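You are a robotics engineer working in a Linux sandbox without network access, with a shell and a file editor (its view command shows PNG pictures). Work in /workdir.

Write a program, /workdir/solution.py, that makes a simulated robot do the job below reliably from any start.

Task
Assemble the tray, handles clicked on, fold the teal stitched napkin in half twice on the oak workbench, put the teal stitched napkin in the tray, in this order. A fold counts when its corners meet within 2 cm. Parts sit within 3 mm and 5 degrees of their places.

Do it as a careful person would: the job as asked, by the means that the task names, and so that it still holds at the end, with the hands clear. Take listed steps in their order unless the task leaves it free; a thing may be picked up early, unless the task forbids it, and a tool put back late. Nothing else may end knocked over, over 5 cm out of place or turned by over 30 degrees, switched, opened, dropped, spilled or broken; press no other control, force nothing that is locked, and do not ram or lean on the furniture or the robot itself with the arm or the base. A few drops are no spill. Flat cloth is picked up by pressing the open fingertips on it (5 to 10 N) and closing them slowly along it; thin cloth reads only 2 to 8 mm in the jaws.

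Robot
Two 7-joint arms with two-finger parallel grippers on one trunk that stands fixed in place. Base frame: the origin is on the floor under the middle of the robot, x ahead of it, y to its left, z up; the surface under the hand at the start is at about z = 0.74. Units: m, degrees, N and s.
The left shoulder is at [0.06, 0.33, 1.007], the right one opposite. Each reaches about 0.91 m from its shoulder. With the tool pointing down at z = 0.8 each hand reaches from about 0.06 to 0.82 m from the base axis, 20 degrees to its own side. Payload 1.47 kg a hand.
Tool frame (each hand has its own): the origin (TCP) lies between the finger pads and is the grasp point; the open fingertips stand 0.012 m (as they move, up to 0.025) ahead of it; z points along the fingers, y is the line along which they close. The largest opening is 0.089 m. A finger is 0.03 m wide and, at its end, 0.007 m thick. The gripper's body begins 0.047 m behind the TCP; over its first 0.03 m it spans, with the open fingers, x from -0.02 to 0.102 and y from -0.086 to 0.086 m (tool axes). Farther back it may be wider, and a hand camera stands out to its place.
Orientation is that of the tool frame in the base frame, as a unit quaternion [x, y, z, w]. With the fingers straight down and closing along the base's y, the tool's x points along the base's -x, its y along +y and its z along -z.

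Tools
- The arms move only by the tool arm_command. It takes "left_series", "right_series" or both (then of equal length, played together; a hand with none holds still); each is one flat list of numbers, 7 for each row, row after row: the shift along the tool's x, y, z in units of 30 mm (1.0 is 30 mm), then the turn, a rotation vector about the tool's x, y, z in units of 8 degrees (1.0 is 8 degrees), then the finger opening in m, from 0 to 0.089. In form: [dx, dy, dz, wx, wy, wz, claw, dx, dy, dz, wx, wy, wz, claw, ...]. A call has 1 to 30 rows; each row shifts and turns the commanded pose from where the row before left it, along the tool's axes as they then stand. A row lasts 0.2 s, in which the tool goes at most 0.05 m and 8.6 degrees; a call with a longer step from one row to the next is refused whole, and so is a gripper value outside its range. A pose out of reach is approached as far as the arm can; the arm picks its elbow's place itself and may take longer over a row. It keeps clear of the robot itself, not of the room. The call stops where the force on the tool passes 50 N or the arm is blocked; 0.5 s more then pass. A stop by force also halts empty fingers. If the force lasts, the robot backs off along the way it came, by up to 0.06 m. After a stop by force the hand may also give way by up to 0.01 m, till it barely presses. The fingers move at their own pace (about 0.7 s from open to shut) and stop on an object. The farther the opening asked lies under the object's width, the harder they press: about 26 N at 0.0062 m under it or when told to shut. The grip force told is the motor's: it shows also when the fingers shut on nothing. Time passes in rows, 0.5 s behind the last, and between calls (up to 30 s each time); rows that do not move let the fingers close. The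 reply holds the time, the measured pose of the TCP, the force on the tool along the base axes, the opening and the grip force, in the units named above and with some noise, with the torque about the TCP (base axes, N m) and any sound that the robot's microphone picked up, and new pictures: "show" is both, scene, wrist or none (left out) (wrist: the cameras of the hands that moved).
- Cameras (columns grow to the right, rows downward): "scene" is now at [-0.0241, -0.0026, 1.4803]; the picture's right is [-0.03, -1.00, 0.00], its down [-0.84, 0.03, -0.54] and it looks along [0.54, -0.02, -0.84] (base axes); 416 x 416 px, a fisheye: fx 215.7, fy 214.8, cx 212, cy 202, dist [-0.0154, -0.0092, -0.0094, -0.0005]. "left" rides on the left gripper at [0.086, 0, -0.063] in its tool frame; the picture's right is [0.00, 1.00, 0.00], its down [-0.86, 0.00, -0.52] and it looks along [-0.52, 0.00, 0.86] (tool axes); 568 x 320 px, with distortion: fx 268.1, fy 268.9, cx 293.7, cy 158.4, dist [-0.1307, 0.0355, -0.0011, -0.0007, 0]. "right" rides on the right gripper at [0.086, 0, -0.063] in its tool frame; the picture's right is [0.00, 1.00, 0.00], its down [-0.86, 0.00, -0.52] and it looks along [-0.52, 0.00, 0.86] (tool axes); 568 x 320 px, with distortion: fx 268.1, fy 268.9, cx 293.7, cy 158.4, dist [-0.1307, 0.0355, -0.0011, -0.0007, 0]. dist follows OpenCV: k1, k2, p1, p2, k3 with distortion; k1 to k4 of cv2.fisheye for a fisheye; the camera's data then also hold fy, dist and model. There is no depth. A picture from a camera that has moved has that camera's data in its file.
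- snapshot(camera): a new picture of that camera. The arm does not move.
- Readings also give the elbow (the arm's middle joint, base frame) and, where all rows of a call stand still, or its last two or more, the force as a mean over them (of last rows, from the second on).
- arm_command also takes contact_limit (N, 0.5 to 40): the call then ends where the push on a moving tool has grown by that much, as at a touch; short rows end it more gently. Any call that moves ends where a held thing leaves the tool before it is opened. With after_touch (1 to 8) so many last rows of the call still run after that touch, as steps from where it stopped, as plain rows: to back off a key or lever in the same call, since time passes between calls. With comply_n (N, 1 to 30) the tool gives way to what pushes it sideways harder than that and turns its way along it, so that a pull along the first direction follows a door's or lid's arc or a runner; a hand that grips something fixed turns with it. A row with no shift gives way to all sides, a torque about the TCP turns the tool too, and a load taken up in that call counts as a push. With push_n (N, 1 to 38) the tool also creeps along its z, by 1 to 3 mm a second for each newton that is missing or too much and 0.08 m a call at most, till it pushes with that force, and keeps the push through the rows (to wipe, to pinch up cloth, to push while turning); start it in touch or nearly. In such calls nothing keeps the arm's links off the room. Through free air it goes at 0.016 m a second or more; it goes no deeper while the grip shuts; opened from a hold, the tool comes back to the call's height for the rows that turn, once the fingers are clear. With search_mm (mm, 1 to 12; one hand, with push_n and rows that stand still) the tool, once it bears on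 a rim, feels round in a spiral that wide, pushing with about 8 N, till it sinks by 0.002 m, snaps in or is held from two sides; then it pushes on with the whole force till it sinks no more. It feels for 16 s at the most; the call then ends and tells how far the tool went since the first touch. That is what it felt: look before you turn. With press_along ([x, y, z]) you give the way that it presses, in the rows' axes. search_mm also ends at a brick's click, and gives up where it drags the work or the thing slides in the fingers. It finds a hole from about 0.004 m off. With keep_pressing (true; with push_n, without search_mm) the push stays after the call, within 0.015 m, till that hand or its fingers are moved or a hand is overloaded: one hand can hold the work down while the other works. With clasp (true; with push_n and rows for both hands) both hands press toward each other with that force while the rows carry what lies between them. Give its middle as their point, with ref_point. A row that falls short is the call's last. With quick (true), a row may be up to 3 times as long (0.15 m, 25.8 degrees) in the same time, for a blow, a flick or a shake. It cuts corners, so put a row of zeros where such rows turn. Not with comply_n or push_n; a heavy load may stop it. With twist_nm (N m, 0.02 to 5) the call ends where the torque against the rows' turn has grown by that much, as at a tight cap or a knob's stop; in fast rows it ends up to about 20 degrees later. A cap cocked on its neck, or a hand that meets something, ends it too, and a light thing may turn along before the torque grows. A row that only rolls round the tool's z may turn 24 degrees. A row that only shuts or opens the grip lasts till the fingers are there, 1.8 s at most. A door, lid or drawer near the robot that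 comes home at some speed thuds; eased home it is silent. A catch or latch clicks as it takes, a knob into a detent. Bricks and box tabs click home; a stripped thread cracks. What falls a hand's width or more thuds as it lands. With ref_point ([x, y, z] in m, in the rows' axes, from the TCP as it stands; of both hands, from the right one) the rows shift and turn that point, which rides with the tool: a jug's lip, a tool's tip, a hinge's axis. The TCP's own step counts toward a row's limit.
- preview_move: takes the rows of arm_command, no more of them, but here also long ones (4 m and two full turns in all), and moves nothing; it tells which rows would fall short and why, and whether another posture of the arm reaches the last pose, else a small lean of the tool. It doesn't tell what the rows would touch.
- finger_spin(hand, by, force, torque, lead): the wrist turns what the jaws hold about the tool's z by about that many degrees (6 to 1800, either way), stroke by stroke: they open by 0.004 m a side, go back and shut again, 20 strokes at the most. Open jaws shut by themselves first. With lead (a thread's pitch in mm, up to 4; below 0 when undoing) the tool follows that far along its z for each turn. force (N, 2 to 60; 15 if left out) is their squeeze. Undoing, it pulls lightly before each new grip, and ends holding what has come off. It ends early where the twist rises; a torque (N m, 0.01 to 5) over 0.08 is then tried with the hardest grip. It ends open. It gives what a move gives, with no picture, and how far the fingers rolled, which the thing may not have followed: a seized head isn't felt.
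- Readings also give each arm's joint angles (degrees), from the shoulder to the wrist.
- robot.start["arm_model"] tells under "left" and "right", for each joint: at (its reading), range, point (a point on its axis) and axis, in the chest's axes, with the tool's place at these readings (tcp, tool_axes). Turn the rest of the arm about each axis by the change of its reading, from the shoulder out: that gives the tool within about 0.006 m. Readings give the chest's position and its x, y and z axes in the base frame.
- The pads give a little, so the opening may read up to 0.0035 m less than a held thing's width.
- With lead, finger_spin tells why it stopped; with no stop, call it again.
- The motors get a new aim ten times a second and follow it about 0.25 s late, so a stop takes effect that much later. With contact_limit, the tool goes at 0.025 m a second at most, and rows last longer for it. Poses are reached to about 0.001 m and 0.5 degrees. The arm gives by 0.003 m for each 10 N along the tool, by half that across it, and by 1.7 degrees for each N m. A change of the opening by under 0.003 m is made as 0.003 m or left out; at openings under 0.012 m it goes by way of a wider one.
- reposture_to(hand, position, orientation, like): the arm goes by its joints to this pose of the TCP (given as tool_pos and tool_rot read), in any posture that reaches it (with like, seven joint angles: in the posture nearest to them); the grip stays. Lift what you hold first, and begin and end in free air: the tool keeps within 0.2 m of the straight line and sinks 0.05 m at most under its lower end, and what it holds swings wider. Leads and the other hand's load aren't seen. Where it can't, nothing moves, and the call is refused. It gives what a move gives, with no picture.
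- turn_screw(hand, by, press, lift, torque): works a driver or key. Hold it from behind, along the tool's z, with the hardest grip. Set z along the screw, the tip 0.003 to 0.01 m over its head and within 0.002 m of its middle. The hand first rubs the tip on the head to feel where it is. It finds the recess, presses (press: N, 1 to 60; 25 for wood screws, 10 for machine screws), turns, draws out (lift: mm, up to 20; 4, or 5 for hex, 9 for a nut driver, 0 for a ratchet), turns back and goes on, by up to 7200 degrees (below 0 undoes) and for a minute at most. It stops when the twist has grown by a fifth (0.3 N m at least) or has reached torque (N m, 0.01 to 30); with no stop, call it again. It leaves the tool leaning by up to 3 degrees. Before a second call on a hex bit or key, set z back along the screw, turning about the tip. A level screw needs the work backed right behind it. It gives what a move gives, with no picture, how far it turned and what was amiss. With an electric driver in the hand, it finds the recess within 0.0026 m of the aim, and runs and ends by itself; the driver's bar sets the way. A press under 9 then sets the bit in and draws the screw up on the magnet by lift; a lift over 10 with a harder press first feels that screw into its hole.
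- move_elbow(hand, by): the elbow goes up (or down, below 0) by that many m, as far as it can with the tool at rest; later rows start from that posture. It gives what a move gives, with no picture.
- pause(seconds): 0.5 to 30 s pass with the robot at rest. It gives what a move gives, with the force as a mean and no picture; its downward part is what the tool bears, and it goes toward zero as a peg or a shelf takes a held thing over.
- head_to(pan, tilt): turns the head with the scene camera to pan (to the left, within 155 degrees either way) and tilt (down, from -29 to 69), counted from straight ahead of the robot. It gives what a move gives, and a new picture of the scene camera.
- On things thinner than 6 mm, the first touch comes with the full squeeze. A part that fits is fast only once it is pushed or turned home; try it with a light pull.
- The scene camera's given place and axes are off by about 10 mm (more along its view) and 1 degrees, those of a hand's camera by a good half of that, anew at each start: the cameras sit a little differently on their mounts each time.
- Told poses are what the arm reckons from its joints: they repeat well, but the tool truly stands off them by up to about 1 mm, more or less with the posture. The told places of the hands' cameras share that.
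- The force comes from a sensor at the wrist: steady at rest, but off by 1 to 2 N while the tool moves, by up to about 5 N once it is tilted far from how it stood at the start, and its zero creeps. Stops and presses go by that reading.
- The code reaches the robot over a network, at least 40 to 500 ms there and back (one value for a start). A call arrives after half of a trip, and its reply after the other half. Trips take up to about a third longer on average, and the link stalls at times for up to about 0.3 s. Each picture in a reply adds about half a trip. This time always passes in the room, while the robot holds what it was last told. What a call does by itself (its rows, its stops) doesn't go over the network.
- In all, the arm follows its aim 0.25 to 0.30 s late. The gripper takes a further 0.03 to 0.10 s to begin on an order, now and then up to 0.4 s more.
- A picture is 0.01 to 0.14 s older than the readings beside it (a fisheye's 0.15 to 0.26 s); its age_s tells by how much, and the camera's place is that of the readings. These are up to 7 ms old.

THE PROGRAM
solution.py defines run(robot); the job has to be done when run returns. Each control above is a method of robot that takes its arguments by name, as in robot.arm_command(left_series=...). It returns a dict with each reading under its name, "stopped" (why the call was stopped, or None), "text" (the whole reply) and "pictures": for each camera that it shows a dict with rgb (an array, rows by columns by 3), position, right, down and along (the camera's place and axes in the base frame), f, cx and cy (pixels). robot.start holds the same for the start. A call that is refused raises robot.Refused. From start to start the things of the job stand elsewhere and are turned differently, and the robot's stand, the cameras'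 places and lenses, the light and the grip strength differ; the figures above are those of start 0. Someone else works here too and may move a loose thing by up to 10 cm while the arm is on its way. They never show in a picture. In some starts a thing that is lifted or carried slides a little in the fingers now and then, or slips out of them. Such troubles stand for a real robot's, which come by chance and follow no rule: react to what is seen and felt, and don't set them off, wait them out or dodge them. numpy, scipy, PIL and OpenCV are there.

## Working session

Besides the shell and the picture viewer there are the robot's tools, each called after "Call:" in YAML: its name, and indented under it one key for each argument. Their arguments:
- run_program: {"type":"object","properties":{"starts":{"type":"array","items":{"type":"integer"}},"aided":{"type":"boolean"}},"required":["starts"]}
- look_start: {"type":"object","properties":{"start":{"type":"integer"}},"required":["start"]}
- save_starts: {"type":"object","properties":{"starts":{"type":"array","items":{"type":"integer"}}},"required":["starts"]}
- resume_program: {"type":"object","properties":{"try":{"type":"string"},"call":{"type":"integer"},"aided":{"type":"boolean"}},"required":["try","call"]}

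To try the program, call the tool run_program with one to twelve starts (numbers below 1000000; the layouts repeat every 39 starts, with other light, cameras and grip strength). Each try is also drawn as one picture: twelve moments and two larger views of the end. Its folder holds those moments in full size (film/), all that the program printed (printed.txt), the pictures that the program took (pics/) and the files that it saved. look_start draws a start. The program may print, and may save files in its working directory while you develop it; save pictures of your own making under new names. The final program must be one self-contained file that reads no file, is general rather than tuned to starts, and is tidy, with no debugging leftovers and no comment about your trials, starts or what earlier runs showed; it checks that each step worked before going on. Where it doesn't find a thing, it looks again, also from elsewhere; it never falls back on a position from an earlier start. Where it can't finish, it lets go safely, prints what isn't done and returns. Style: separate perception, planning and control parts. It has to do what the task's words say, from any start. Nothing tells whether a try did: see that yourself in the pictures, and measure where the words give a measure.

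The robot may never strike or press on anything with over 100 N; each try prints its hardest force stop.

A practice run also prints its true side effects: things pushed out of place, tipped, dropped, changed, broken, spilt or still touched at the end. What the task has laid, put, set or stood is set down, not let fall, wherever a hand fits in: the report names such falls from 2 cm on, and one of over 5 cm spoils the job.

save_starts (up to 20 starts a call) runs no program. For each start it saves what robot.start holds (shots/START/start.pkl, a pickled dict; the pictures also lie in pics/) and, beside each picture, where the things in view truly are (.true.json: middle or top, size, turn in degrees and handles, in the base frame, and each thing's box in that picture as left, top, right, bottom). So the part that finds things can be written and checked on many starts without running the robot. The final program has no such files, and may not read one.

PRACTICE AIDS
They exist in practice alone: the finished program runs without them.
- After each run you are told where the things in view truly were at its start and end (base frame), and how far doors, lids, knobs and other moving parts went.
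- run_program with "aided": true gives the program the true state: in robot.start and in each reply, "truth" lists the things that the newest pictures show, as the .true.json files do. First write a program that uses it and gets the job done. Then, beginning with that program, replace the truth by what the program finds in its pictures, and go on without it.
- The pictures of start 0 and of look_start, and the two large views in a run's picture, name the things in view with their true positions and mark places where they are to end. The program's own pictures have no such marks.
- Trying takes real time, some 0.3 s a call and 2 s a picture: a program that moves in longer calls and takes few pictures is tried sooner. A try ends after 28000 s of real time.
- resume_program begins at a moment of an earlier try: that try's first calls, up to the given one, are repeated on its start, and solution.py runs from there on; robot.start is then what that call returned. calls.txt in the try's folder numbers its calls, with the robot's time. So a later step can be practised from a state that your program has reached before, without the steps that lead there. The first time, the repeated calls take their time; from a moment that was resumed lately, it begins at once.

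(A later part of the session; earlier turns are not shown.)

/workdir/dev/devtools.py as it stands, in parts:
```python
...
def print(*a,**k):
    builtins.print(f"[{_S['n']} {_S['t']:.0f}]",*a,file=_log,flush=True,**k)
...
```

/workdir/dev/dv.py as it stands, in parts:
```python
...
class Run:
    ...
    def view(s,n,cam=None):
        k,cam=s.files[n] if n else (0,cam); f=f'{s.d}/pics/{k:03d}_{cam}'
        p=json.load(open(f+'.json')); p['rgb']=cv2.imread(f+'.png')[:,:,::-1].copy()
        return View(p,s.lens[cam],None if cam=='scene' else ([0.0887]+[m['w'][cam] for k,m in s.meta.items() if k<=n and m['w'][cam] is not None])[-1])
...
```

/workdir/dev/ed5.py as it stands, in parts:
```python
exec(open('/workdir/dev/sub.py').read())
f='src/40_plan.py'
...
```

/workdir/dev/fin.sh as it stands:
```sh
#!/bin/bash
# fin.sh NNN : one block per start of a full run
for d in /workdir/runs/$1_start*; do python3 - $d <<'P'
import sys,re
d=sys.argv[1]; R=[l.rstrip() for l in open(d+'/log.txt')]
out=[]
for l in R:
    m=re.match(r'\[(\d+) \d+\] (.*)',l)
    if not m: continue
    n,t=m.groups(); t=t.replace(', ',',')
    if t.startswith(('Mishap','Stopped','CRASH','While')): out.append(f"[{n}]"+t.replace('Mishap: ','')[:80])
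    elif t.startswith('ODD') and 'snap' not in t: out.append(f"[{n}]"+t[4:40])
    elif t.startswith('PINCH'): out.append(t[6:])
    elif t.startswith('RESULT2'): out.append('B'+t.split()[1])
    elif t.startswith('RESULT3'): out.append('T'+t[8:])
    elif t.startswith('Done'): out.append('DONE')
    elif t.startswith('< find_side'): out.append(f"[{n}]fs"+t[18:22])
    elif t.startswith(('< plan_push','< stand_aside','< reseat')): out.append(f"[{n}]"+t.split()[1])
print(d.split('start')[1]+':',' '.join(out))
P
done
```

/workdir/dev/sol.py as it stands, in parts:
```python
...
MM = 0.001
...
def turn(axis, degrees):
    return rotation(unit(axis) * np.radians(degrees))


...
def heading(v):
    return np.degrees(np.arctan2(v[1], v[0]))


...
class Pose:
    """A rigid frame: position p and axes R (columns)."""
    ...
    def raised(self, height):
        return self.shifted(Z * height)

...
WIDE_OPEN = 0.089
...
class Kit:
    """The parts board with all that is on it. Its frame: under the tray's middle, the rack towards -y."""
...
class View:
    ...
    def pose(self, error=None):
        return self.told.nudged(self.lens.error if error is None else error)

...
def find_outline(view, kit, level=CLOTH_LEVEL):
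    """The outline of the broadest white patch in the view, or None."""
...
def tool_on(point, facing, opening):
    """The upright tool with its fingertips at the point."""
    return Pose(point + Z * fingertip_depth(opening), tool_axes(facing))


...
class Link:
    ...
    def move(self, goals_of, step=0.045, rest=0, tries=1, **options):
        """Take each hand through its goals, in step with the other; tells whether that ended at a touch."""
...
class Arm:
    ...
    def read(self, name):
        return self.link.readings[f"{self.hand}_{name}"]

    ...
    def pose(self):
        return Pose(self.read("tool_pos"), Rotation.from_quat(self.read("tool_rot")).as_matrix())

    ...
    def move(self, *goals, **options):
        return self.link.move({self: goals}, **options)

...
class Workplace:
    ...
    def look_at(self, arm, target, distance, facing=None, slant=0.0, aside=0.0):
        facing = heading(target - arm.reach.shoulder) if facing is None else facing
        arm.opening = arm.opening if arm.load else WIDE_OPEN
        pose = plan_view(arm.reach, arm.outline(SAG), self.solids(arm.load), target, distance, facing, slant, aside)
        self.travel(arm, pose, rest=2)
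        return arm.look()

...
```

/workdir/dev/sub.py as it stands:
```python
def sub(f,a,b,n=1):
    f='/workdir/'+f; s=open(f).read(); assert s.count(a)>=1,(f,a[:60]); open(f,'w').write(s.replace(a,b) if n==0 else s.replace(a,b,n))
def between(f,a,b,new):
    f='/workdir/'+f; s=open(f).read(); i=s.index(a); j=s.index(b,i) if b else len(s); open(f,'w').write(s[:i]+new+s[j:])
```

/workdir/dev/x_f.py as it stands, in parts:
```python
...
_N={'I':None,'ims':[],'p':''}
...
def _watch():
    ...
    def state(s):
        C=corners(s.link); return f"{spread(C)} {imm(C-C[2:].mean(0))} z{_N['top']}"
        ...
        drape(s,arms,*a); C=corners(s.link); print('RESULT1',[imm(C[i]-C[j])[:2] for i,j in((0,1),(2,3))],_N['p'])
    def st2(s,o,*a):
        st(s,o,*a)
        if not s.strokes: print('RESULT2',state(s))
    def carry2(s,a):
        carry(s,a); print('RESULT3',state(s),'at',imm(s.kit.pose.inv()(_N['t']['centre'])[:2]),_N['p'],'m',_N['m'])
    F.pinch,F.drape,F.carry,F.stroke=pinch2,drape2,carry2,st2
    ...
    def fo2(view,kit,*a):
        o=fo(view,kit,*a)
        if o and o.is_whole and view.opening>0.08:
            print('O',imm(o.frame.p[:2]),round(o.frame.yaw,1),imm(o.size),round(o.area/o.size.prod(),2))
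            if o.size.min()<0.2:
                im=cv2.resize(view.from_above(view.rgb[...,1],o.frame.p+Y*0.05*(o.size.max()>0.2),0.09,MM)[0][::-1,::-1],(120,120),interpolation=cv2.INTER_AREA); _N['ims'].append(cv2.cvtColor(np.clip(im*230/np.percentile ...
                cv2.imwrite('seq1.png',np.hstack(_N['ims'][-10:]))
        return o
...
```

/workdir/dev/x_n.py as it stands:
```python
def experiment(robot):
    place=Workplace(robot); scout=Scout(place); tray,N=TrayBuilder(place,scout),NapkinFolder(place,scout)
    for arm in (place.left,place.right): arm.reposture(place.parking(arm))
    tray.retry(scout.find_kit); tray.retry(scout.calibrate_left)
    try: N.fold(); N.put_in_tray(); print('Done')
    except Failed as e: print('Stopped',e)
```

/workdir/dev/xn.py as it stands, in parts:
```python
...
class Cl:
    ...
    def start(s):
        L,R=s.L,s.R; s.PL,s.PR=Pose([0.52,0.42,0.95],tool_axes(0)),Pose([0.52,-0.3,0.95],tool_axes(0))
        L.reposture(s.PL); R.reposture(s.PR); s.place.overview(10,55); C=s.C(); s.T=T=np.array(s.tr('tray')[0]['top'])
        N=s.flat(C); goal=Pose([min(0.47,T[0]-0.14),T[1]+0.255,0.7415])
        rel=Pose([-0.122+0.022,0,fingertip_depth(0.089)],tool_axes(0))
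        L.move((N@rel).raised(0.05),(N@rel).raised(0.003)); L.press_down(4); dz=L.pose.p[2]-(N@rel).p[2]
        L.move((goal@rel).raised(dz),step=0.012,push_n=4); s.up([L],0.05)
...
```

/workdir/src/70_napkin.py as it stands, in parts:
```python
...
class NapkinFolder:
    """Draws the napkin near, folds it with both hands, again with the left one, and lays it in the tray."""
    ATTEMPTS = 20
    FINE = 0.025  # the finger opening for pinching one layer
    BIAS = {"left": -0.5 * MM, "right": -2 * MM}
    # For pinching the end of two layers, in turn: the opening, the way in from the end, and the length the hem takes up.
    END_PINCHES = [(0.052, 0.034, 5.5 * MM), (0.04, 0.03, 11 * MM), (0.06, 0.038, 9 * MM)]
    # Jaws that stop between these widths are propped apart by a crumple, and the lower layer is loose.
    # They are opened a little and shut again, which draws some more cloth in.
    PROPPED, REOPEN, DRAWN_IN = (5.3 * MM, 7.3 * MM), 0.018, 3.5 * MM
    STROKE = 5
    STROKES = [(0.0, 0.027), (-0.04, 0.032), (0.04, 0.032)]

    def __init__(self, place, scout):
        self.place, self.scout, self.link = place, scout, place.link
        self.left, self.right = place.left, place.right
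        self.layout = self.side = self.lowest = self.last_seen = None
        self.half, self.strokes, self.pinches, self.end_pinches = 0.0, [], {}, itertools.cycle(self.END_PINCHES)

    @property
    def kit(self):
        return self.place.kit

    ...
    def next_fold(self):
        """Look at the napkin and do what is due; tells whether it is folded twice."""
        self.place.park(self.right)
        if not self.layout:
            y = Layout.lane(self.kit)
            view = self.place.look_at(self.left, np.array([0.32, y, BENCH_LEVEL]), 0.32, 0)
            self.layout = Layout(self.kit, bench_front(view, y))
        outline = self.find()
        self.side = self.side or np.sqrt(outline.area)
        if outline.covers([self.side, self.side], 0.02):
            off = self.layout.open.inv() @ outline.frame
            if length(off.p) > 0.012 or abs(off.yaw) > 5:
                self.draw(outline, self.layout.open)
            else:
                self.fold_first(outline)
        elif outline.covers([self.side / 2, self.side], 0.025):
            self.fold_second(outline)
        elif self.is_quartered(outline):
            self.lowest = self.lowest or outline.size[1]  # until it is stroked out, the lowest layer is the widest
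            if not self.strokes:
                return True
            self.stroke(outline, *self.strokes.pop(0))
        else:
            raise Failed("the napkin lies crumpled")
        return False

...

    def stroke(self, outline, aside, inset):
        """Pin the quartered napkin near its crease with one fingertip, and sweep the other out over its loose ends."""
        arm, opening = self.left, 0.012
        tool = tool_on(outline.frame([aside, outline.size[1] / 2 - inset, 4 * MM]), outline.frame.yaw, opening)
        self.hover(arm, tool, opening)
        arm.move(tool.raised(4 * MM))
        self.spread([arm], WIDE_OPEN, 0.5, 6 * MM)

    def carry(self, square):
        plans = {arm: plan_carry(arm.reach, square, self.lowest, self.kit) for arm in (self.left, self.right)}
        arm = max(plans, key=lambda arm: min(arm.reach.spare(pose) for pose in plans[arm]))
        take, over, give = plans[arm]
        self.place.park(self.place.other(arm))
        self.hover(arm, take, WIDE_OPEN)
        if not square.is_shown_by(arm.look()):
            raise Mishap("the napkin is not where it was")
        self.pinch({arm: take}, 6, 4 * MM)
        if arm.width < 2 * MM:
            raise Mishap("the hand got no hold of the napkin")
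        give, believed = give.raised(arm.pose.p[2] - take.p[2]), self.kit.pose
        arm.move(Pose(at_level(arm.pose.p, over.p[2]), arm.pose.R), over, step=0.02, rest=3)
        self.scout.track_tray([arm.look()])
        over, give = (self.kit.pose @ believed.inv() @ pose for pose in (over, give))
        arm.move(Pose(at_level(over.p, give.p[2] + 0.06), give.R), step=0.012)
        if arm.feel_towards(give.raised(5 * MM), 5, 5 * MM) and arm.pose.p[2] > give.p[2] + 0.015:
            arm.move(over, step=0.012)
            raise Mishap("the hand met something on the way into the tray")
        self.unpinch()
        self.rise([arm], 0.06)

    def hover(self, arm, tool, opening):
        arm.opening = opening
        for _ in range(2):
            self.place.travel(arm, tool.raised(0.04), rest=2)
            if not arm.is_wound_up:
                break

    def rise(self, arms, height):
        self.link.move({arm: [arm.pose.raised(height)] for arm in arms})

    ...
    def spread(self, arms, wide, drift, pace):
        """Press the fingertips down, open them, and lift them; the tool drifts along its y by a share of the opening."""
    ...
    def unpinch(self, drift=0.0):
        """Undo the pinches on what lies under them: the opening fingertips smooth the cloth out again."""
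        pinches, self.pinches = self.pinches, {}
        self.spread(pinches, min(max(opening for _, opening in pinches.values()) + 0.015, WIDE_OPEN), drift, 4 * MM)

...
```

```bash
cd /workdir && cat > dev/endp.py <<'E'
import sys,glob,cv2,numpy as np
ims=[]
for d in sorted(glob.glob(f'/workdir/runs/{sys.argv[1]}_start*')):
    f=sorted(glob.glob(d+'/pics/*_right.png'))[-1]; im=cv2.imread(f)[10:260,160:440]; im=np.clip(im*(215/np.percentile(im,95)),0,255).astype(np.uint8)
    cv2.putText(im,d.split('start')[1],(2,14),0,0.5,(0,255,0),1); ims.append(im)
while len(ims)%4: ims.append(ims[0]*0)
cv2.imwrite('/workdir/dev/v.png',np.vstack([np.hstack(ims[r:r+4]) for r in range(0,len(ims),4)]))
E
python3 dev/endp.py 076; grep -h -E "plan_carry" runs/076*/log.txt | awk 'NR%2' | cut -c1-50 | head -12; for s in 1013 1026; do grep -A8 "'push_n': 6" runs/076_start$s/log.txt | cut -c1-110 | tail -12; done
```

```text
[99 174] < plan_carry aside -7.6 give [653.6, -80.
[103 210] < plan_carry aside -4.7 give [650.5, -79
[99 218] < plan_carry aside -9.6 give [601.7, -29.
[105 198] < plan_carry aside -11.1 give [552.0, -3
[105 229] < plan_carry aside -9.4 give [550.8, -79
[101 210] < plan_carry aside -10.3 give [550.4, -8
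[103 225] < plan_carry aside -6.1 give [652.8, -13
[103 204] < plan_carry aside -7.4 give [651.1, -79
[101 222] < plan_carry aside -3.6 give [651.9, -12
[121 295] < plan_carry aside -4.2 give [552.4, -29
[103 189] < plan_carry aside -8.5 give [651.6, -12
[99 180] < plan_carry aside -7.3 give [600.4, 21.2
[111 242]   . arm_c {'push_n': 6} r[300.1,112.2,753.8] F[-0.3,-0.2,6.6] w89.2 J[38,29,24,120,-20,35,76] 
[112 256]   . arm_c {'push_n': 6} r[300.5,113.2,767.1] F[0.6,0.6,6.9] w6.8 J[37,27,24,120,-18,36,75] 
[113 262]   . arm_c  r[541.9,-81.7,912.0] F[0.4,0.3,0.0] w4.8 J[13,17,16,105,-6,58,32] 
[114 262] < fit_tray share 0.54 d [0.4, 0.0, 0.0] 0.02 err [-0.8, 0.2, 0.4] true yaw -90.0 tilt 0 (0.4s)
[115 265]   . arm_c  r[542.7,-79.7,841.8] F[0.6,0.4,0.1] w4.8 J[14,23,15,109,-8,49,33] 
[116 268]   . arm_c {'contact_limit': 5} r[551.3,-79.5,786.7] F[0.1,0.6,1.1] w4.8 J[14,30,14,109,-10,42,33] 
[117 270]   . arm_c {'push_n': 5} r[551.2,-79.8,782.1] F[0.2,0.2,1.7] w4.8 J[14,30,13,109,-10,41,33] 
[118 276]   . arm_c {'push_n': 5} r[551.1,-79.3,767.6] F[-0.2,0.2,3.0] w89.2 J[15,32,13,109,-10,40,33] 
[119 278]   . arm_c  r[551.3,-79.5,796.1] F[0.4,0.3,0.0] w88.8 J[14,29,14,109,-9,43,33] 
[120 279]   . arm_c  r[550.8,-79.4,856.1] F[0.3,0.3,-0.2] w88.8 J[14,23,15,106,-7,51,32] 
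[109 237]   . arm_c {'push_n': 6} r[404.8,68.7,754.3] F[-0.6,-0.7,7.4] w89.1 J[12,38,40,114,-36,42,69] 
[110 243]   . arm_c {'push_n': 6} r[404.7,69.3,767.6] F[0.5,0.0,6.7] w6.8 J[11,36,41,114,-35,42,68] 
[111 249]   . arm_c  r[643.0,-131.7,912.0] F[0.0,0.0,-0.3] w6.8 J[-9,37,39,82,-25,70,33] 
[112 249] < fit_tray share 0.57 d [0.5, -0.3, 0.1] 0.22 err [1.2, -0.3, 0.6] true yaw -90.0 tilt 0 (0.4s)
[113 252]   . arm_c  r[645.0,-129.7,842.9] F[0.3,0.3,-0.2] w6.8 J[-9,42,37,87,-27,60,34] 
[114 255]   . arm_c {'contact_limit': 5} r[652.5,-129.6,787.2] F[-0.3,0.2,0.0] w6.8 J[-8,48,35,86,-31,56,36] 
[115 257]   . arm_c {'push_n': 5} r[653.9,-129.2,781.6] F[-1.5,-0.1,4.7] w6.8 J[-7,49,35,86,-31,56,36] 
[116 263]   . arm_c {'push_n': 5} r[653.0,-129.7,769.1] F[-1.0,-0.1,3.1] w88.9 J[-7,50,34,86,-32,54,36] 
[117 264]   . arm_c  r[652.6,-130.0,797.3] F[0.0,0.4,0.0] w88.9 J[-8,47,35,86,-30,57,35] 
[118 265]   . arm_c  r[652.1,-129.5,856.8] F[-0.4,-0.3,-0.3] w88.9 J[-8,42,37,84,-26,63,33] 
```

View /workdir/dev/v.png

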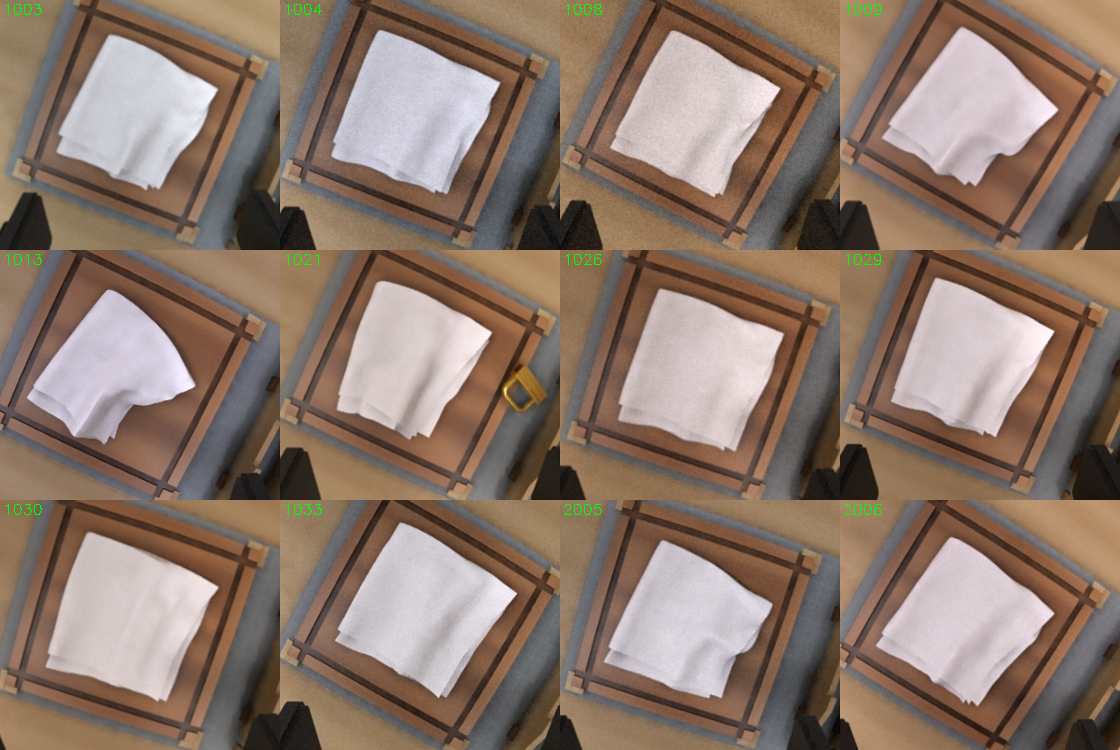

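```bash
cd /workdir && python3 - <<'E'
exec(open('dev/sub.py').read())
f='src/70_napkin.py'
between(f,"    def stroke(self, outline","    def carry(self",'''    def stroke(self, arm, start):
        """Pin the quartered napkin at the start with one fingertip, and sweep the other out over its loose ends."""
        tool = tool_on(start(4 * MM * Z), start.yaw, 0.012)
        self.hover(arm, tool, 0.012)
        arm.move(tool.raised(4 * MM))
        self.spread([arm], WIDE_OPEN, 0.5, 6 * MM)

''')
sub(f,"            self.stroke(outline, *self.strokes.pop(0))\n","""            aside, inset = self.strokes.pop(0)
            self.stroke(self.left, outline.frame @ Pose([aside, outline.size[1] / 2 - inset, 0.0]))
""")
sub(f,"""        self.unpinch()
        self.rise([arm], 0.06)
""","""        self.unpinch()
        self.rise([arm], 0.06)
        self.smooth_in_tray(arm, heading(give.R[:, 0]), square.area)

    def smooth_in_tray(self, arm, facing, area):
        \"\"\"Stroke out the ridge that the pinch may have left; the napkin then covers less than it did on the bench.\"\"\"
        floor = Pose(self.kit.pose(Z * (Kit.FLOOR + 1.5 * MM)), turn(Z, facing))
        outline = find_outline(self.place.look_at(arm, floor.p, 0.26), self.kit, floor.p[2] + 1.5 * MM)
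        if outline and outline.area < self.FLAT * area:
            self.stroke(arm, floor @ Pose([-0.04, 0.03, 0.0]))
            self.rise([arm], 0.06)
""")
sub(f,"    STROKE = 5\n","    STROKE, FLAT = 5, 0.92\n")
f='dev/x_f.py'
sub(f,"""    def st2(s,o,*a):
        st(s,o,*a)
        if not s.strokes: print('RESULT2',state(s))""","""    def st2(s,arm,start):
        if start.p[2]>0.75: print('PINCH','tray',state(s).replace(' ',''))
        st(s,arm,start)
        if not s.strokes and start.p[2]<0.75: print('RESULT2',state(s))""")
sub(f,"        if o and o.is_whole and view.opening>0.08:","        if o and a: print('PINCH',f\"a{o.area/_N.get('area',1):.2f}\")\n        if o and not a: _N['area']=o.area\n        if o and o.is_whole and view.opening>0.08:")
sub(f,"        carry(s,a); print(","        _N['area0']=a.area; carry(s,a); print(")
sub(f,"_N.get('area',1)","_N.get('area0',1)")
sub(f,"        if o and not a: _N['area']=o.area\n","")
E
cp dev/x_n.py dev/x_n2.py; cat >> dev/x_n2.py <<'E'
NapkinFolder.FLAT=2
_pc=plan_carry
def plan_carry(reach,sq,low,kit): return _pc(reach,sq,low+0.002,kit)
E
dev/build.sh dev dev/x_f.py dev/x_n2.py
```

```text
(no output)
```

Call:
run_program:
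  starts: [1013,1009,1021,1003,2005,2006,1012,1001,1007,1027]
  aided: true

```text
start 1013: the program ran to its end; ended at 386 s after 156 calls; force stops 0; side effects: none; picture: runs/077_start1013/film.png
truly, at the start (base frame, m): notched tray side middle [0.588, -0.22, 0.767], turned 0.0 degrees; plain tray side middle [0.588, -0.266, 0.763], turned 0.0 degrees; notched tray side middle [0.588, -0.312, 0.767], turned 0.0 degrees; plain tray side middle [0.588, -0.358, 0.763], turned 0.0 degrees; brass handle middle [0.684, -0.529, 0.744], turned 111.0 degrees; brass handle middle [0.485, -0.404, 0.75], turned 67.0 degrees; teal stitched napkin middle [0.637, 0.259, 0.741], its own corners [[0.779, 0.15, 0.741], [0.749, 0.393, 0.742], [0.503, 0.364, 0.741], [0.534, 0.122, 0.743]], 100% lying open; oak workbench top [0.598, -0.39, 0.74], turned -90.0 degrees; tray top [0.588, -0.075, 0.754], turned -90.0 degrees; napkin tray middle [0.588, -0.075, 0.75], turned -90.0 degrees
truly, at the end (base frame, m): notched tray side middle [0.588, -0.22, 0.767], turned 0.0 degrees; plain tray side middle [0.588, -0.266, 0.763], turned 0.0 degrees; notched tray side middle [0.588, -0.312, 0.767], turned 0.0 degrees; plain tray side middle [0.588, -0.358, 0.763], turned 0.0 degrees; brass handle middle [0.485, -0.404, 0.75], turned 67.0 degrees; teal stitched napkin middle [0.588, -0.082, 0.758], its own corners [[0.532, -0.134, 0.755], [0.523, -0.137, 0.759], [0.53, -0.146, 0.757], [0.525, -0.128, 0.756]], 27% lying open; oak workbench top [0.598, -0.39, 0.74], turned -90.0 degrees; tray top [0.588, -0.075, 0.754], turned -90.0 degrees; napkin tray middle [0.588, -0.075, 0.75], turned -90.0 degrees; tray parts board middle [0.588, -0.21, 0.751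], turned -90.0 degrees; reel stand leaflet middle [0.857, 0.73, 1.133], turned -90.0 degrees

start 1009: the program ran to its end; ended at 260 s after 138 calls; force stops 0; side effects: none; picture: runs/077_start1009/film.png
truly, at the start (base frame, m): notched tray side middle [0.588, -0.17, 0.767], turned 0.0 degrees; plain tray side middle [0.588, -0.216, 0.763], turned 0.0 degrees; notched tray side middle [0.588, -0.262, 0.767], turned 0.0 degrees; plain tray side middle [0.588, -0.308, 0.763], turned 0.0 degrees; brass handle middle [0.648, -0.483, 0.744], turned 136.0 degrees; brass handle middle [0.53, -0.418, 0.748], turned 174.0 degrees; teal stitched napkin middle [0.615, 0.316, 0.741], its own corners [[0.74, 0.188, 0.741], [0.745, 0.432, 0.742], [0.498, 0.439, 0.741], [0.493, 0.195, 0.743]], 100% lying open; oak workbench top [0.598, -0.34, 0.74], turned -90.0 degrees; tray top [0.588, -0.025, 0.754], turned -90.0 degrees; tray parts board middle [0.588, -0.16, 0.751], turned -90.0 degrees; napkin tray middle [0.588, -0.025, 0.75], turned -90.0 degrees
truly, at the end (base frame, m): notched tray side middle [0.588, -0.17, 0.767], turned 0.0 degrees; plain tray side middle [0.588, -0.216, 0.763], turned 0.0 degrees; notched tray side middle [0.588, -0.262, 0.767], turned 0.0 degrees; plain tray side middle [0.588, -0.308, 0.763], turned 0.0 degrees; brass handle middle [0.53, -0.418, 0.748], turned 174.0 degrees; teal stitched napkin middle [0.588, -0.029, 0.758], its own corners [[0.533, -0.083, 0.755], [0.52, -0.075, 0.758], [0.524, -0.088, 0.757], [0.526, -0.077, 0.755]], 28% lying open; oak workbench top [0.598, -0.34, 0.74], turned -90.0 degrees; tray top [0.588, -0.025, 0.754], turned -90.0 degrees; napkin tray middle [0.588, -0.025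, 0.75], turned -90.0 degrees; tray parts board middle [0.588, -0.16, 0.751], turned -90.0 degrees

start 1021: the program ran to its end; ended at 275 s after 133 calls; force stops 0; side effects: none; picture: runs/077_start1021/film.png
truly, at the start (base frame, m): notched tray side middle [0.588, -0.22, 0.767], turned 0.0 degrees; plain tray side middle [0.588, -0.266, 0.763], turned 0.0 degrees; notched tray side middle [0.588, -0.312, 0.767], turned 0.0 degrees; plain tray side middle [0.588, -0.358, 0.763], turned 0.0 degrees; brass handle middle [0.609, -0.177, 0.757], turned -108.0 degrees; brass handle middle [0.479, -0.405, 0.75], turned -11.0 degrees; teal stitched napkin middle [0.559, 0.209, 0.741], its own corners [[0.667, 0.066, 0.741], [0.703, 0.308, 0.742], [0.459, 0.346, 0.741], [0.424, 0.104, 0.743]], 100% lying open; oak workbench top [0.598, -0.39, 0.74], turned -90.0 degrees; tray top [0.588, -0.075, 0.754], turned -90.0 degrees; napkin tray middle [0.588, -0.075, 0.75], turned -90.0 degrees
truly, at the end (base frame, m): notched tray side middle [0.588, -0.22, 0.767], turned 0.0 degrees; plain tray side middle [0.588, -0.266, 0.763], turned 0.0 degrees; notched tray side middle [0.588, -0.312, 0.767], turned 0.0 degrees; plain tray side middle [0.588, -0.358, 0.763], turned 0.0 degrees; brass handle middle [0.609, -0.177, 0.757], turned -108.0 degrees; brass handle middle [0.479, -0.405, 0.75], turned -11.0 degrees; teal stitched napkin middle [0.588, -0.083, 0.759], its own corners [[0.532, -0.139, 0.755], [0.532, -0.138, 0.761], [0.534, -0.144, 0.763], [0.533, -0.147, 0.762]], 26% lying open; oak workbench top [0.598, -0.39, 0.74], turned -90.0 degrees; tray top [0.588, -0.075, 0.754], turned -90.0 degrees; napkin tray middle [0.588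, -0.075, 0.75], turned -90.0 degrees; tray parts board middle [0.588, -0.21, 0.751], turned -90.0 degrees; reel stand leaflet middle [0.856, 0.73, 1.133], turned -90.0 degrees

start 1003: the program ran to its end; ended at 258 s after 129 calls; force stops 0; side effects: none; picture: runs/077_start1003/film.png
truly, at the start (base frame, m): notched tray side middle [0.688, -0.22, 0.767], turned 0.0 degrees; plain tray side middle [0.688, -0.266, 0.763], turned 0.0 degrees; notched tray side middle [0.688, -0.312, 0.767], turned 0.0 degrees; plain tray side middle [0.688, -0.358, 0.763], turned 0.0 degrees; brass handle middle [0.774, -0.397, 0.75], turned 38.0 degrees; brass handle middle [0.612, -0.443, 0.75], turned -71.0 degrees; teal stitched napkin middle [0.705, 0.242, 0.741], its own corners [[0.85, 0.137, 0.741], [0.813, 0.378, 0.742], [0.568, 0.343, 0.741], [0.606, 0.101, 0.743]], 100% lying open; oak workbench top [0.698, -0.39, 0.74], turned -90.0 degrees; tray top [0.688, -0.075, 0.754], turned -90.0 degrees; tray parts board middle [0.688, -0.21, 0.751], turned -90.0 degrees; napkin tray middle [0.688, -0.075, 0.75], turned -90.0 degrees
truly, at the end (base frame, m): notched tray side middle [0.688, -0.22, 0.767], turned 0.0 degrees; plain tray side middle [0.688, -0.266, 0.763], turned 0.0 degrees; notched tray side middle [0.688, -0.312, 0.767], turned 0.0 degrees; plain tray side middle [0.688, -0.358, 0.763], turned 0.0 degrees; brass handle middle [0.774, -0.397, 0.75], turned 38.0 degrees; brass handle middle [0.612, -0.443, 0.75], turned -71.0 degrees; teal stitched napkin middle [0.693, -0.08, 0.758], its own corners [[0.635, -0.133, 0.755], [0.631, -0.135, 0.761], [0.637, -0.146, 0.756], [0.63, -0.13, 0.757]], 28% lying open; oak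 workbench top [0.698, -0.39, 0.74], turned -90.0 degrees; tray top [0.688, -0.075, 0.754], turned -90.0 degrees; napkin tray middle [0.688, -0.075, 0.75], turned -90.0 degrees; tray parts board middle [0.688, -0.21, 0.751], turned -90.0 degrees

start 2005: the program ran to its end; ended at 260 s after 135 calls; force stops 0; side effects: none; picture: runs/077_start2005/film.png
truly, at the start (base frame, m): notched tray side middle [0.688, -0.27, 0.767], turned 0.0 degrees; plain tray side middle [0.688, -0.316, 0.763], turned 0.0 degrees; notched tray side middle [0.688, -0.362, 0.767], turned 0.0 degrees; plain tray side middle [0.688, -0.408, 0.763], turned 0.0 degrees; brass handle middle [0.762, -0.495, 0.75], turned -5.0 degrees; brass handle middle [0.583, -0.503, 0.75], turned -127.0 degrees; teal stitched napkin middle [0.745, 0.173, 0.741], its own corners [[0.827, 0.014, 0.741], [0.903, 0.246, 0.742], [0.669, 0.325, 0.741], [0.593, 0.093, 0.743]], 100% lying open; oak workbench top [0.698, -0.44, 0.74], turned -90.0 degrees; tray top [0.688, -0.125, 0.754], turned -90.0 degrees; tray parts board middle [0.688, -0.26, 0.751], turned -90.0 degrees; napkin tray middle [0.688, -0.125, 0.75], turned -90.0 degrees
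truly, at the end (base frame, m): notched tray side middle [0.688, -0.27, 0.767], turned 0.0 degrees; plain tray side middle [0.688, -0.316, 0.763], turned 0.0 degrees; notched tray side middle [0.688, -0.362, 0.767], turned 0.0 degrees; plain tray side middle [0.688, -0.408, 0.763], turned 0.0 degrees; brass handle middle [0.583, -0.503, 0.75], turned -127.0 degrees; teal stitched napkin middle [0.685, -0.129, 0.758], its own corners [[0.633, -0.186, 0.756], [0.624, -0.183, 0.76], [0.625, -0.192, 0.76], [0.626, -0.182, 0.756]], 27% lying open; oak workbench top [0.698, -0.44, 0.74], turned -90.0 degrees; tray top [0.688, -0.125, 0.754], turned -90.0 degrees; napkin tray middle [0.688, -0.125, 0.75], turned -90.0 degrees; tray parts board middle [0.688, -0.26, 0.751], turned -90.0 degrees

start 2006: the program ran to its end; ended at 246 s after 131 calls; force stops 0; side effects: none; picture: runs/077_start2006/film.png
truly, at the start (base frame, m): notched tray side middle [0.638, -0.12, 0.767], turned 0.0 degrees; plain tray side middle [0.638, -0.166, 0.763], turned 0.0 degrees; notched tray side middle [0.638, -0.212, 0.767], turned 0.0 degrees; plain tray side middle [0.638, -0.258, 0.763], turned 0.0 degrees; brass handle middle [0.724, -0.347, 0.75], turned -95.0 degrees; brass handle middle [0.549, -0.373, 0.748], turned -100.0 degrees; teal stitched napkin middle [0.645, 0.323, 0.741], its own corners [[0.758, 0.183, 0.741], [0.786, 0.426, 0.742], [0.54, 0.457, 0.741], [0.513, 0.214, 0.743]], 100% lying open; oak workbench top [0.648, -0.29, 0.74], turned -90.0 degrees; tray top [0.638, 0.025, 0.754], turned -90.0 degrees; tray parts board middle [0.638, -0.11, 0.751], turned -90.0 degrees; napkin tray middle [0.638, 0.025, 0.75], turned -90.0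 degrees
truly, at the end (base frame, m): notched tray side middle [0.638, -0.12, 0.767], turned 0.0 degrees; plain tray side middle [0.638, -0.166, 0.763], turned 0.0 degrees; notched tray side middle [0.638, -0.212, 0.767], turned 0.0 degrees; plain tray side middle [0.638, -0.258, 0.763], turned 0.0 degrees; brass handle middle [0.724, -0.347, 0.75], turned -95.0 degrees; brass handle middle [0.549, -0.373, 0.748], turned -100.0 degrees; teal stitched napkin middle [0.635, 0.02, 0.758], its own corners [[0.572, -0.028, 0.755], [0.574, -0.031, 0.76], [0.571, -0.032, 0.759], [0.569, -0.027, 0.757]], 27% lying open; oak workbench top [0.648, -0.29, 0.74], turned -90.0 degrees; tray top [0.638, 0.025, 0.754], turned -90.0 degrees; napkin tray middle [0.638, 0.025, 0.75], turned -90.0 degrees; tray parts board middle [0.638, -0.11, 0.751], turned -90.0 degrees

start 1012: the program ran to its end; ended at 258 s after 135 calls; force stops 0; side effects: none; picture: runs/077_start1012/film.png
truly, at the start (base frame, m): notched tray side middle [0.588, -0.17, 0.767], turned 0.0 degrees; plain tray side middle [0.588, -0.216, 0.763], turned 0.0 degrees; notched tray side middle [0.588, -0.262, 0.767], turned 0.0 degrees; plain tray side middle [0.588, -0.308, 0.763], turned 0.0 degrees; brass handle middle [0.648, -0.419, 0.748], turned 168.0 degrees; brass handle middle [0.578, -0.427, 0.747], turned -51.0 degrees; teal stitched napkin middle [0.633, 0.295, 0.741], its own corners [[0.772, 0.182, 0.741], [0.748, 0.425, 0.742], [0.502, 0.403, 0.741], [0.526, 0.16, 0.743]], 100% lying open; oak workbench top [0.598, -0.34, 0.74], turned -90.0 degrees; tray top [0.588, -0.025, 0.754], turned -90.0 degrees; tray parts board middle [0.588, -0.16, 0.751], turned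 -90.0 degrees; napkin tray middle [0.588, -0.025, 0.75], turned -90.0 degrees
truly, at the end (base frame, m): notched tray side middle [0.588, -0.17, 0.767], turned 0.0 degrees; plain tray side middle [0.588, -0.216, 0.763], turned 0.0 degrees; notched tray side middle [0.588, -0.262, 0.767], turned 0.0 degrees; plain tray side middle [0.588, -0.308, 0.763], turned 0.0 degrees; brass handle middle [0.578, -0.427, 0.747], turned -51.0 degrees; teal stitched napkin middle [0.591, -0.027, 0.758], its own corners [[0.535, -0.086, 0.755], [0.533, -0.083, 0.76], [0.537, -0.092, 0.759], [0.531, -0.083, 0.758]], 27% lying open; oak workbench top [0.598, -0.34, 0.74], turned -90.0 degrees; tray top [0.588, -0.025, 0.754], turned -90.0 degrees; napkin tray middle [0.588, -0.025, 0.75], turned -90.0 degrees; tray parts board middle [0.588, -0.16, 0.751], turned -90.0 degrees

start 1001: the program ran to its end; ended at 294 s after 131 calls; force stops 0; side effects: none; picture: runs/077_start1001/film.png
truly, at the start (base frame, m): notched tray side middle [0.688, -0.12, 0.767], turned 0.0 degrees; plain tray side middle [0.688, -0.166, 0.763], turned 0.0 degrees; notched tray side middle [0.688, -0.212, 0.767], turned 0.0 degrees; plain tray side middle [0.688, -0.258, 0.763], turned 0.0 degrees; brass handle middle [0.76, -0.419, 0.744], turned 0.0 degrees; brass handle middle [0.618, -0.29, 0.75], turned -179.0 degrees; teal stitched napkin middle [0.702, 0.335, 0.741], its own corners [[0.848, 0.231, 0.741], [0.809, 0.472, 0.742], [0.565, 0.435, 0.741], [0.603, 0.194, 0.743]], 100% lying open; oak workbench top [0.698, -0.29, 0.74], turned -90.0 degrees; tray top [0.688, 0.025, 0.754], turned -90.0 degrees; napkin tray middle [0.688, 0.025, 0.75], turned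 -90.0 degrees
truly, at the end (base frame, m): notched tray side middle [0.688, -0.12, 0.767], turned 0.0 degrees; plain tray side middle [0.688, -0.166, 0.763], turned 0.0 degrees; notched tray side middle [0.688, -0.212, 0.767], turned 0.0 degrees; plain tray side middle [0.688, -0.258, 0.763], turned 0.0 degrees; brass handle middle [0.618, -0.29, 0.75], turned -179.0 degrees; teal stitched napkin middle [0.685, 0.015, 0.758], its own corners [[0.619, -0.013, 0.755], [0.62, -0.035, 0.759], [0.624, -0.047, 0.758], [0.618, -0.03, 0.756]], 28% lying open; oak workbench top [0.698, -0.29, 0.74], turned -90.0 degrees; tray top [0.688, 0.025, 0.754], turned -90.0 degrees; napkin tray middle [0.688, 0.025, 0.75], turned -90.0 degrees; tray parts board middle [0.688, -0.11, 0.751], turned -90.0 degrees

start 1007: the program ran to its end; ended at 256 s after 137 calls; force stops 0; side effects: none; picture: runs/077_start1007/film.png
truly, at the start (base frame, m): notched tray side middle [0.638, -0.12, 0.767], turned 0.0 degrees; plain tray side middle [0.638, -0.166, 0.763], turned 0.0 degrees; notched tray side middle [0.638, -0.212, 0.767], turned 0.0 degrees; plain tray side middle [0.638, -0.258, 0.763], turned 0.0 degrees; brass handle middle [0.678, -0.37, 0.748], turned -46.0 degrees; brass handle middle [0.52, -0.302, 0.748], turned -77.0 degrees; teal stitched napkin middle [0.581, 0.319, 0.741], its own corners [[0.732, 0.224, 0.741], [0.68, 0.462, 0.742], [0.438, 0.412, 0.741], [0.491, 0.173, 0.743]], 100% lying open; oak workbench top [0.648, -0.29, 0.74], turned -90.0 degrees; tray top [0.638, 0.025, 0.754], turned -90.0 degrees; tray parts board middle [0.638, -0.11, 0.751], turned -90.0 degrees; napkin tray middle [0.638, 0.025, 0.75], turned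 -90.0 degrees
truly, at the end (base frame, m): notched tray side middle [0.638, -0.12, 0.767], turned 0.0 degrees; plain tray side middle [0.638, -0.166, 0.763], turned 0.0 degrees; notched tray side middle [0.638, -0.212, 0.767], turned 0.0 degrees; plain tray side middle [0.638, -0.258, 0.763], turned 0.0 degrees; brass handle middle [0.678, -0.37, 0.748], turned -46.0 degrees; brass handle middle [0.52, -0.302, 0.748], turned -77.0 degrees; teal stitched napkin middle [0.634, 0.014, 0.758], its own corners [[0.572, -0.037, 0.756], [0.571, -0.033, 0.759], [0.569, -0.042, 0.76], [0.561, -0.027, 0.757]], 28% lying open; oak workbench top [0.648, -0.29, 0.74], turned -90.0 degrees; tray top [0.638, 0.025, 0.754], turned -90.0 degrees; napkin tray middle [0.638, 0.025, 0.75], turned -90.0 degrees; tray parts board middle [0.638, -0.11, 0.751], turned -90.0 degrees

start 1027: the program ran to its end; ended at 254 s after 131 calls; force stops 0; side effects: none; picture: runs/077_start1027/film.png
truly, at the start (base frame, m): notched tray side middle [0.588, -0.22, 0.767], turned 0.0 degrees; plain tray side middle [0.588, -0.266, 0.763], turned 0.0 degrees; notched tray side middle [0.588, -0.312, 0.767], turned 0.0 degrees; plain tray side middle [0.588, -0.358, 0.763], turned 0.0 degrees; brass handle middle [0.758, -0.283, 0.744], turned -58.0 degrees; brass handle middle [0.502, -0.395, 0.75], turned -167.0 degrees; teal stitched napkin middle [0.577, 0.235, 0.741], its own corners [[0.739, 0.159, 0.741], [0.658, 0.389, 0.742], [0.424, 0.31, 0.741], [0.505, 0.079, 0.743]], 100% lying open; oak workbench top [0.598, -0.39, 0.74], turned -90.0 degrees; tray top [0.588, -0.075, 0.754], turned -90.0 degrees; tray parts board middle [0.588, -0.21, 0.751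], turned -90.0 degrees; napkin tray middle [0.588, -0.075, 0.75], turned -90.0 degrees
truly, at the end (base frame, m): notched tray side middle [0.588, -0.22, 0.767], turned 0.0 degrees; plain tray side middle [0.588, -0.266, 0.763], turned 0.0 degrees; notched tray side middle [0.588, -0.312, 0.767], turned 0.0 degrees; plain tray side middle [0.588, -0.358, 0.763], turned 0.0 degrees; brass handle middle [0.758, -0.283, 0.744], turned -58.0 degrees; brass handle middle [0.502, -0.395, 0.75], turned -167.0 degrees; teal stitched napkin middle [0.59, -0.08, 0.758], its own corners [[0.529, -0.132, 0.755], [0.532, -0.134, 0.76], [0.53, -0.14, 0.759], [0.525, -0.132, 0.758]], 27% lying open; oak workbench top [0.598, -0.39, 0.74], turned -90.0 degrees; tray top [0.588, -0.075, 0.754], turned -90.0 degrees; napkin tray middle [0.588, -0.075, 0.75], turned -90.0 degrees; tray parts board middle [0.588, -0.21, 0.751], turned -90.0 degrees; reel stand leaflet middle [0.856, 0.73, 1.133], turned -90.0 degrees
```

```bash
cd /workdir; dev/fin.sh 077; python3 dev/endp.py 077
```

```text
1001: w4.6 2.4/0.04 B18 a0.01 a0.89 tray 33[[-4,-16,1],[-1,-26,2],[3,8,0],[-2,-8,0]]z42 T34 [[1,-14,3],[5,-26,2],[0,8,-1],[-1,-8,0]] z30 at [-3,-10] w [7.7] m [3,13,1,-3] a0.98 DONE
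1003: w5.1 2.4/0.00 B15 a0.01 a0.97 tray 16[[-2,-1,4],[3,-13,1],[3,-2,-1],[-2,2,1]]z30 T17 [[-2,-4,5],[4,-14,0],[2,-2,-1],[-3,2,1]] z30 at [3,-5] w [8.1] m [3,13,6,0] a0.99 DONE
1007: w2.3 2.3/0.00 B14 a0.01 a0.90 tray 15[[3,1,2],[3,-8,1],[5,-5,0],[-6,5,0]]z41 T17 [[4,-1,3],[2,-10,4],[5,-5,0],[-5,5,1]] z29 at [-5,-10] w [7.1] m [0,6,4,-5] a0.99 DONE
1009: w6.0 w2.9 2.9/0.00 B17 a0.01 a0.95 tray 16[[-10,6,3],[-6,-8,1],[3,-3,0],[-4,3,0]]z29 T16 [[-10,5,3],[-6,-8,2],[3,-3,0],[-4,3,0]] z29 at [0,-3] w [7.6] m [-6,6,7,-1] a0.97 DONE
1012: w4.8 2.4/0.00 B11 a0.01 a0.95 tray 11[[0,4,2],[3,-5,2],[3,-3,0],[-3,4,0]]z31 T11 [[0,1,4],[4,-8,3],[2,-2,-1],[-2,1,2]] z32 at [3,-3] w [7.7] m [-3,7,5,-1] a0.98 DONE
1013: w6.8 w6.4 w6.4 w6.4 6.0/0.54 [71]a layer of the napkin stayed behind. w6.4 w2.4 2.4/0.00 B15 a0.01 a0.79 tray 17[[-8,-3,1],[-1,-13,0],[3,-4,0],[-4,4,0]]z49 T19 [[-5,-6,3],[2,-15,1],[4,-3,-1],[-3,3,0]] z31 at [1,-7] w [4.8] m [-1,12,5,-3] a0.96 DONE
1021: w4.8 2.4/0.07 B14 a0.01 a0.95 tray 13[[-2,11,1],[0,3,3],[-1,3,-3],[1,-3,3]]z30 T11 [[0,5,3],[2,-1,5],[0,4,-3],[1,-4,4]] z30 at [1,-8] w [8.4] m [-6,2,7,6] a0.96 DONE
1027: w4.3 2.5/0.00 B8 a0.01 a0.96 tray 9[[6,-4,3],[2,-8,1],[2,0,-1],[-2,0,2]]z35 T9 [[5,-2,4],[3,-8,3],[2,0,-1],[-2,0,2]] z29 at [2,-4] w [7.9] m [-2,3,4,-2] a1.00 DONE
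2005: w4.4 2.4/0.00 B11 a0.01 a0.81 tray 14[[-9,-1,4],[-6,-11,2],[3,-3,0],[-3,3,0]]z48 T11 [[-5,1,4],[-4,-8,4],[4,-2,0],[-3,2,0]] z31 at [-2,-5] w [7.6] m [1,10,6,1] a0.96 DONE
2006: w5.3 2.4/0.01 B9 a0.01 a0.89 tray 5[[0,-2,4],[-3,-2,1],[2,0,0],[-1,0,1]]z44 T7 [[3,-3,4],[0,-5,3],[1,-1,-1],[-2,1,1]] z31 at [-3,-5] w [6.6] m [-2,2,5,1] a0.99 DONE
```

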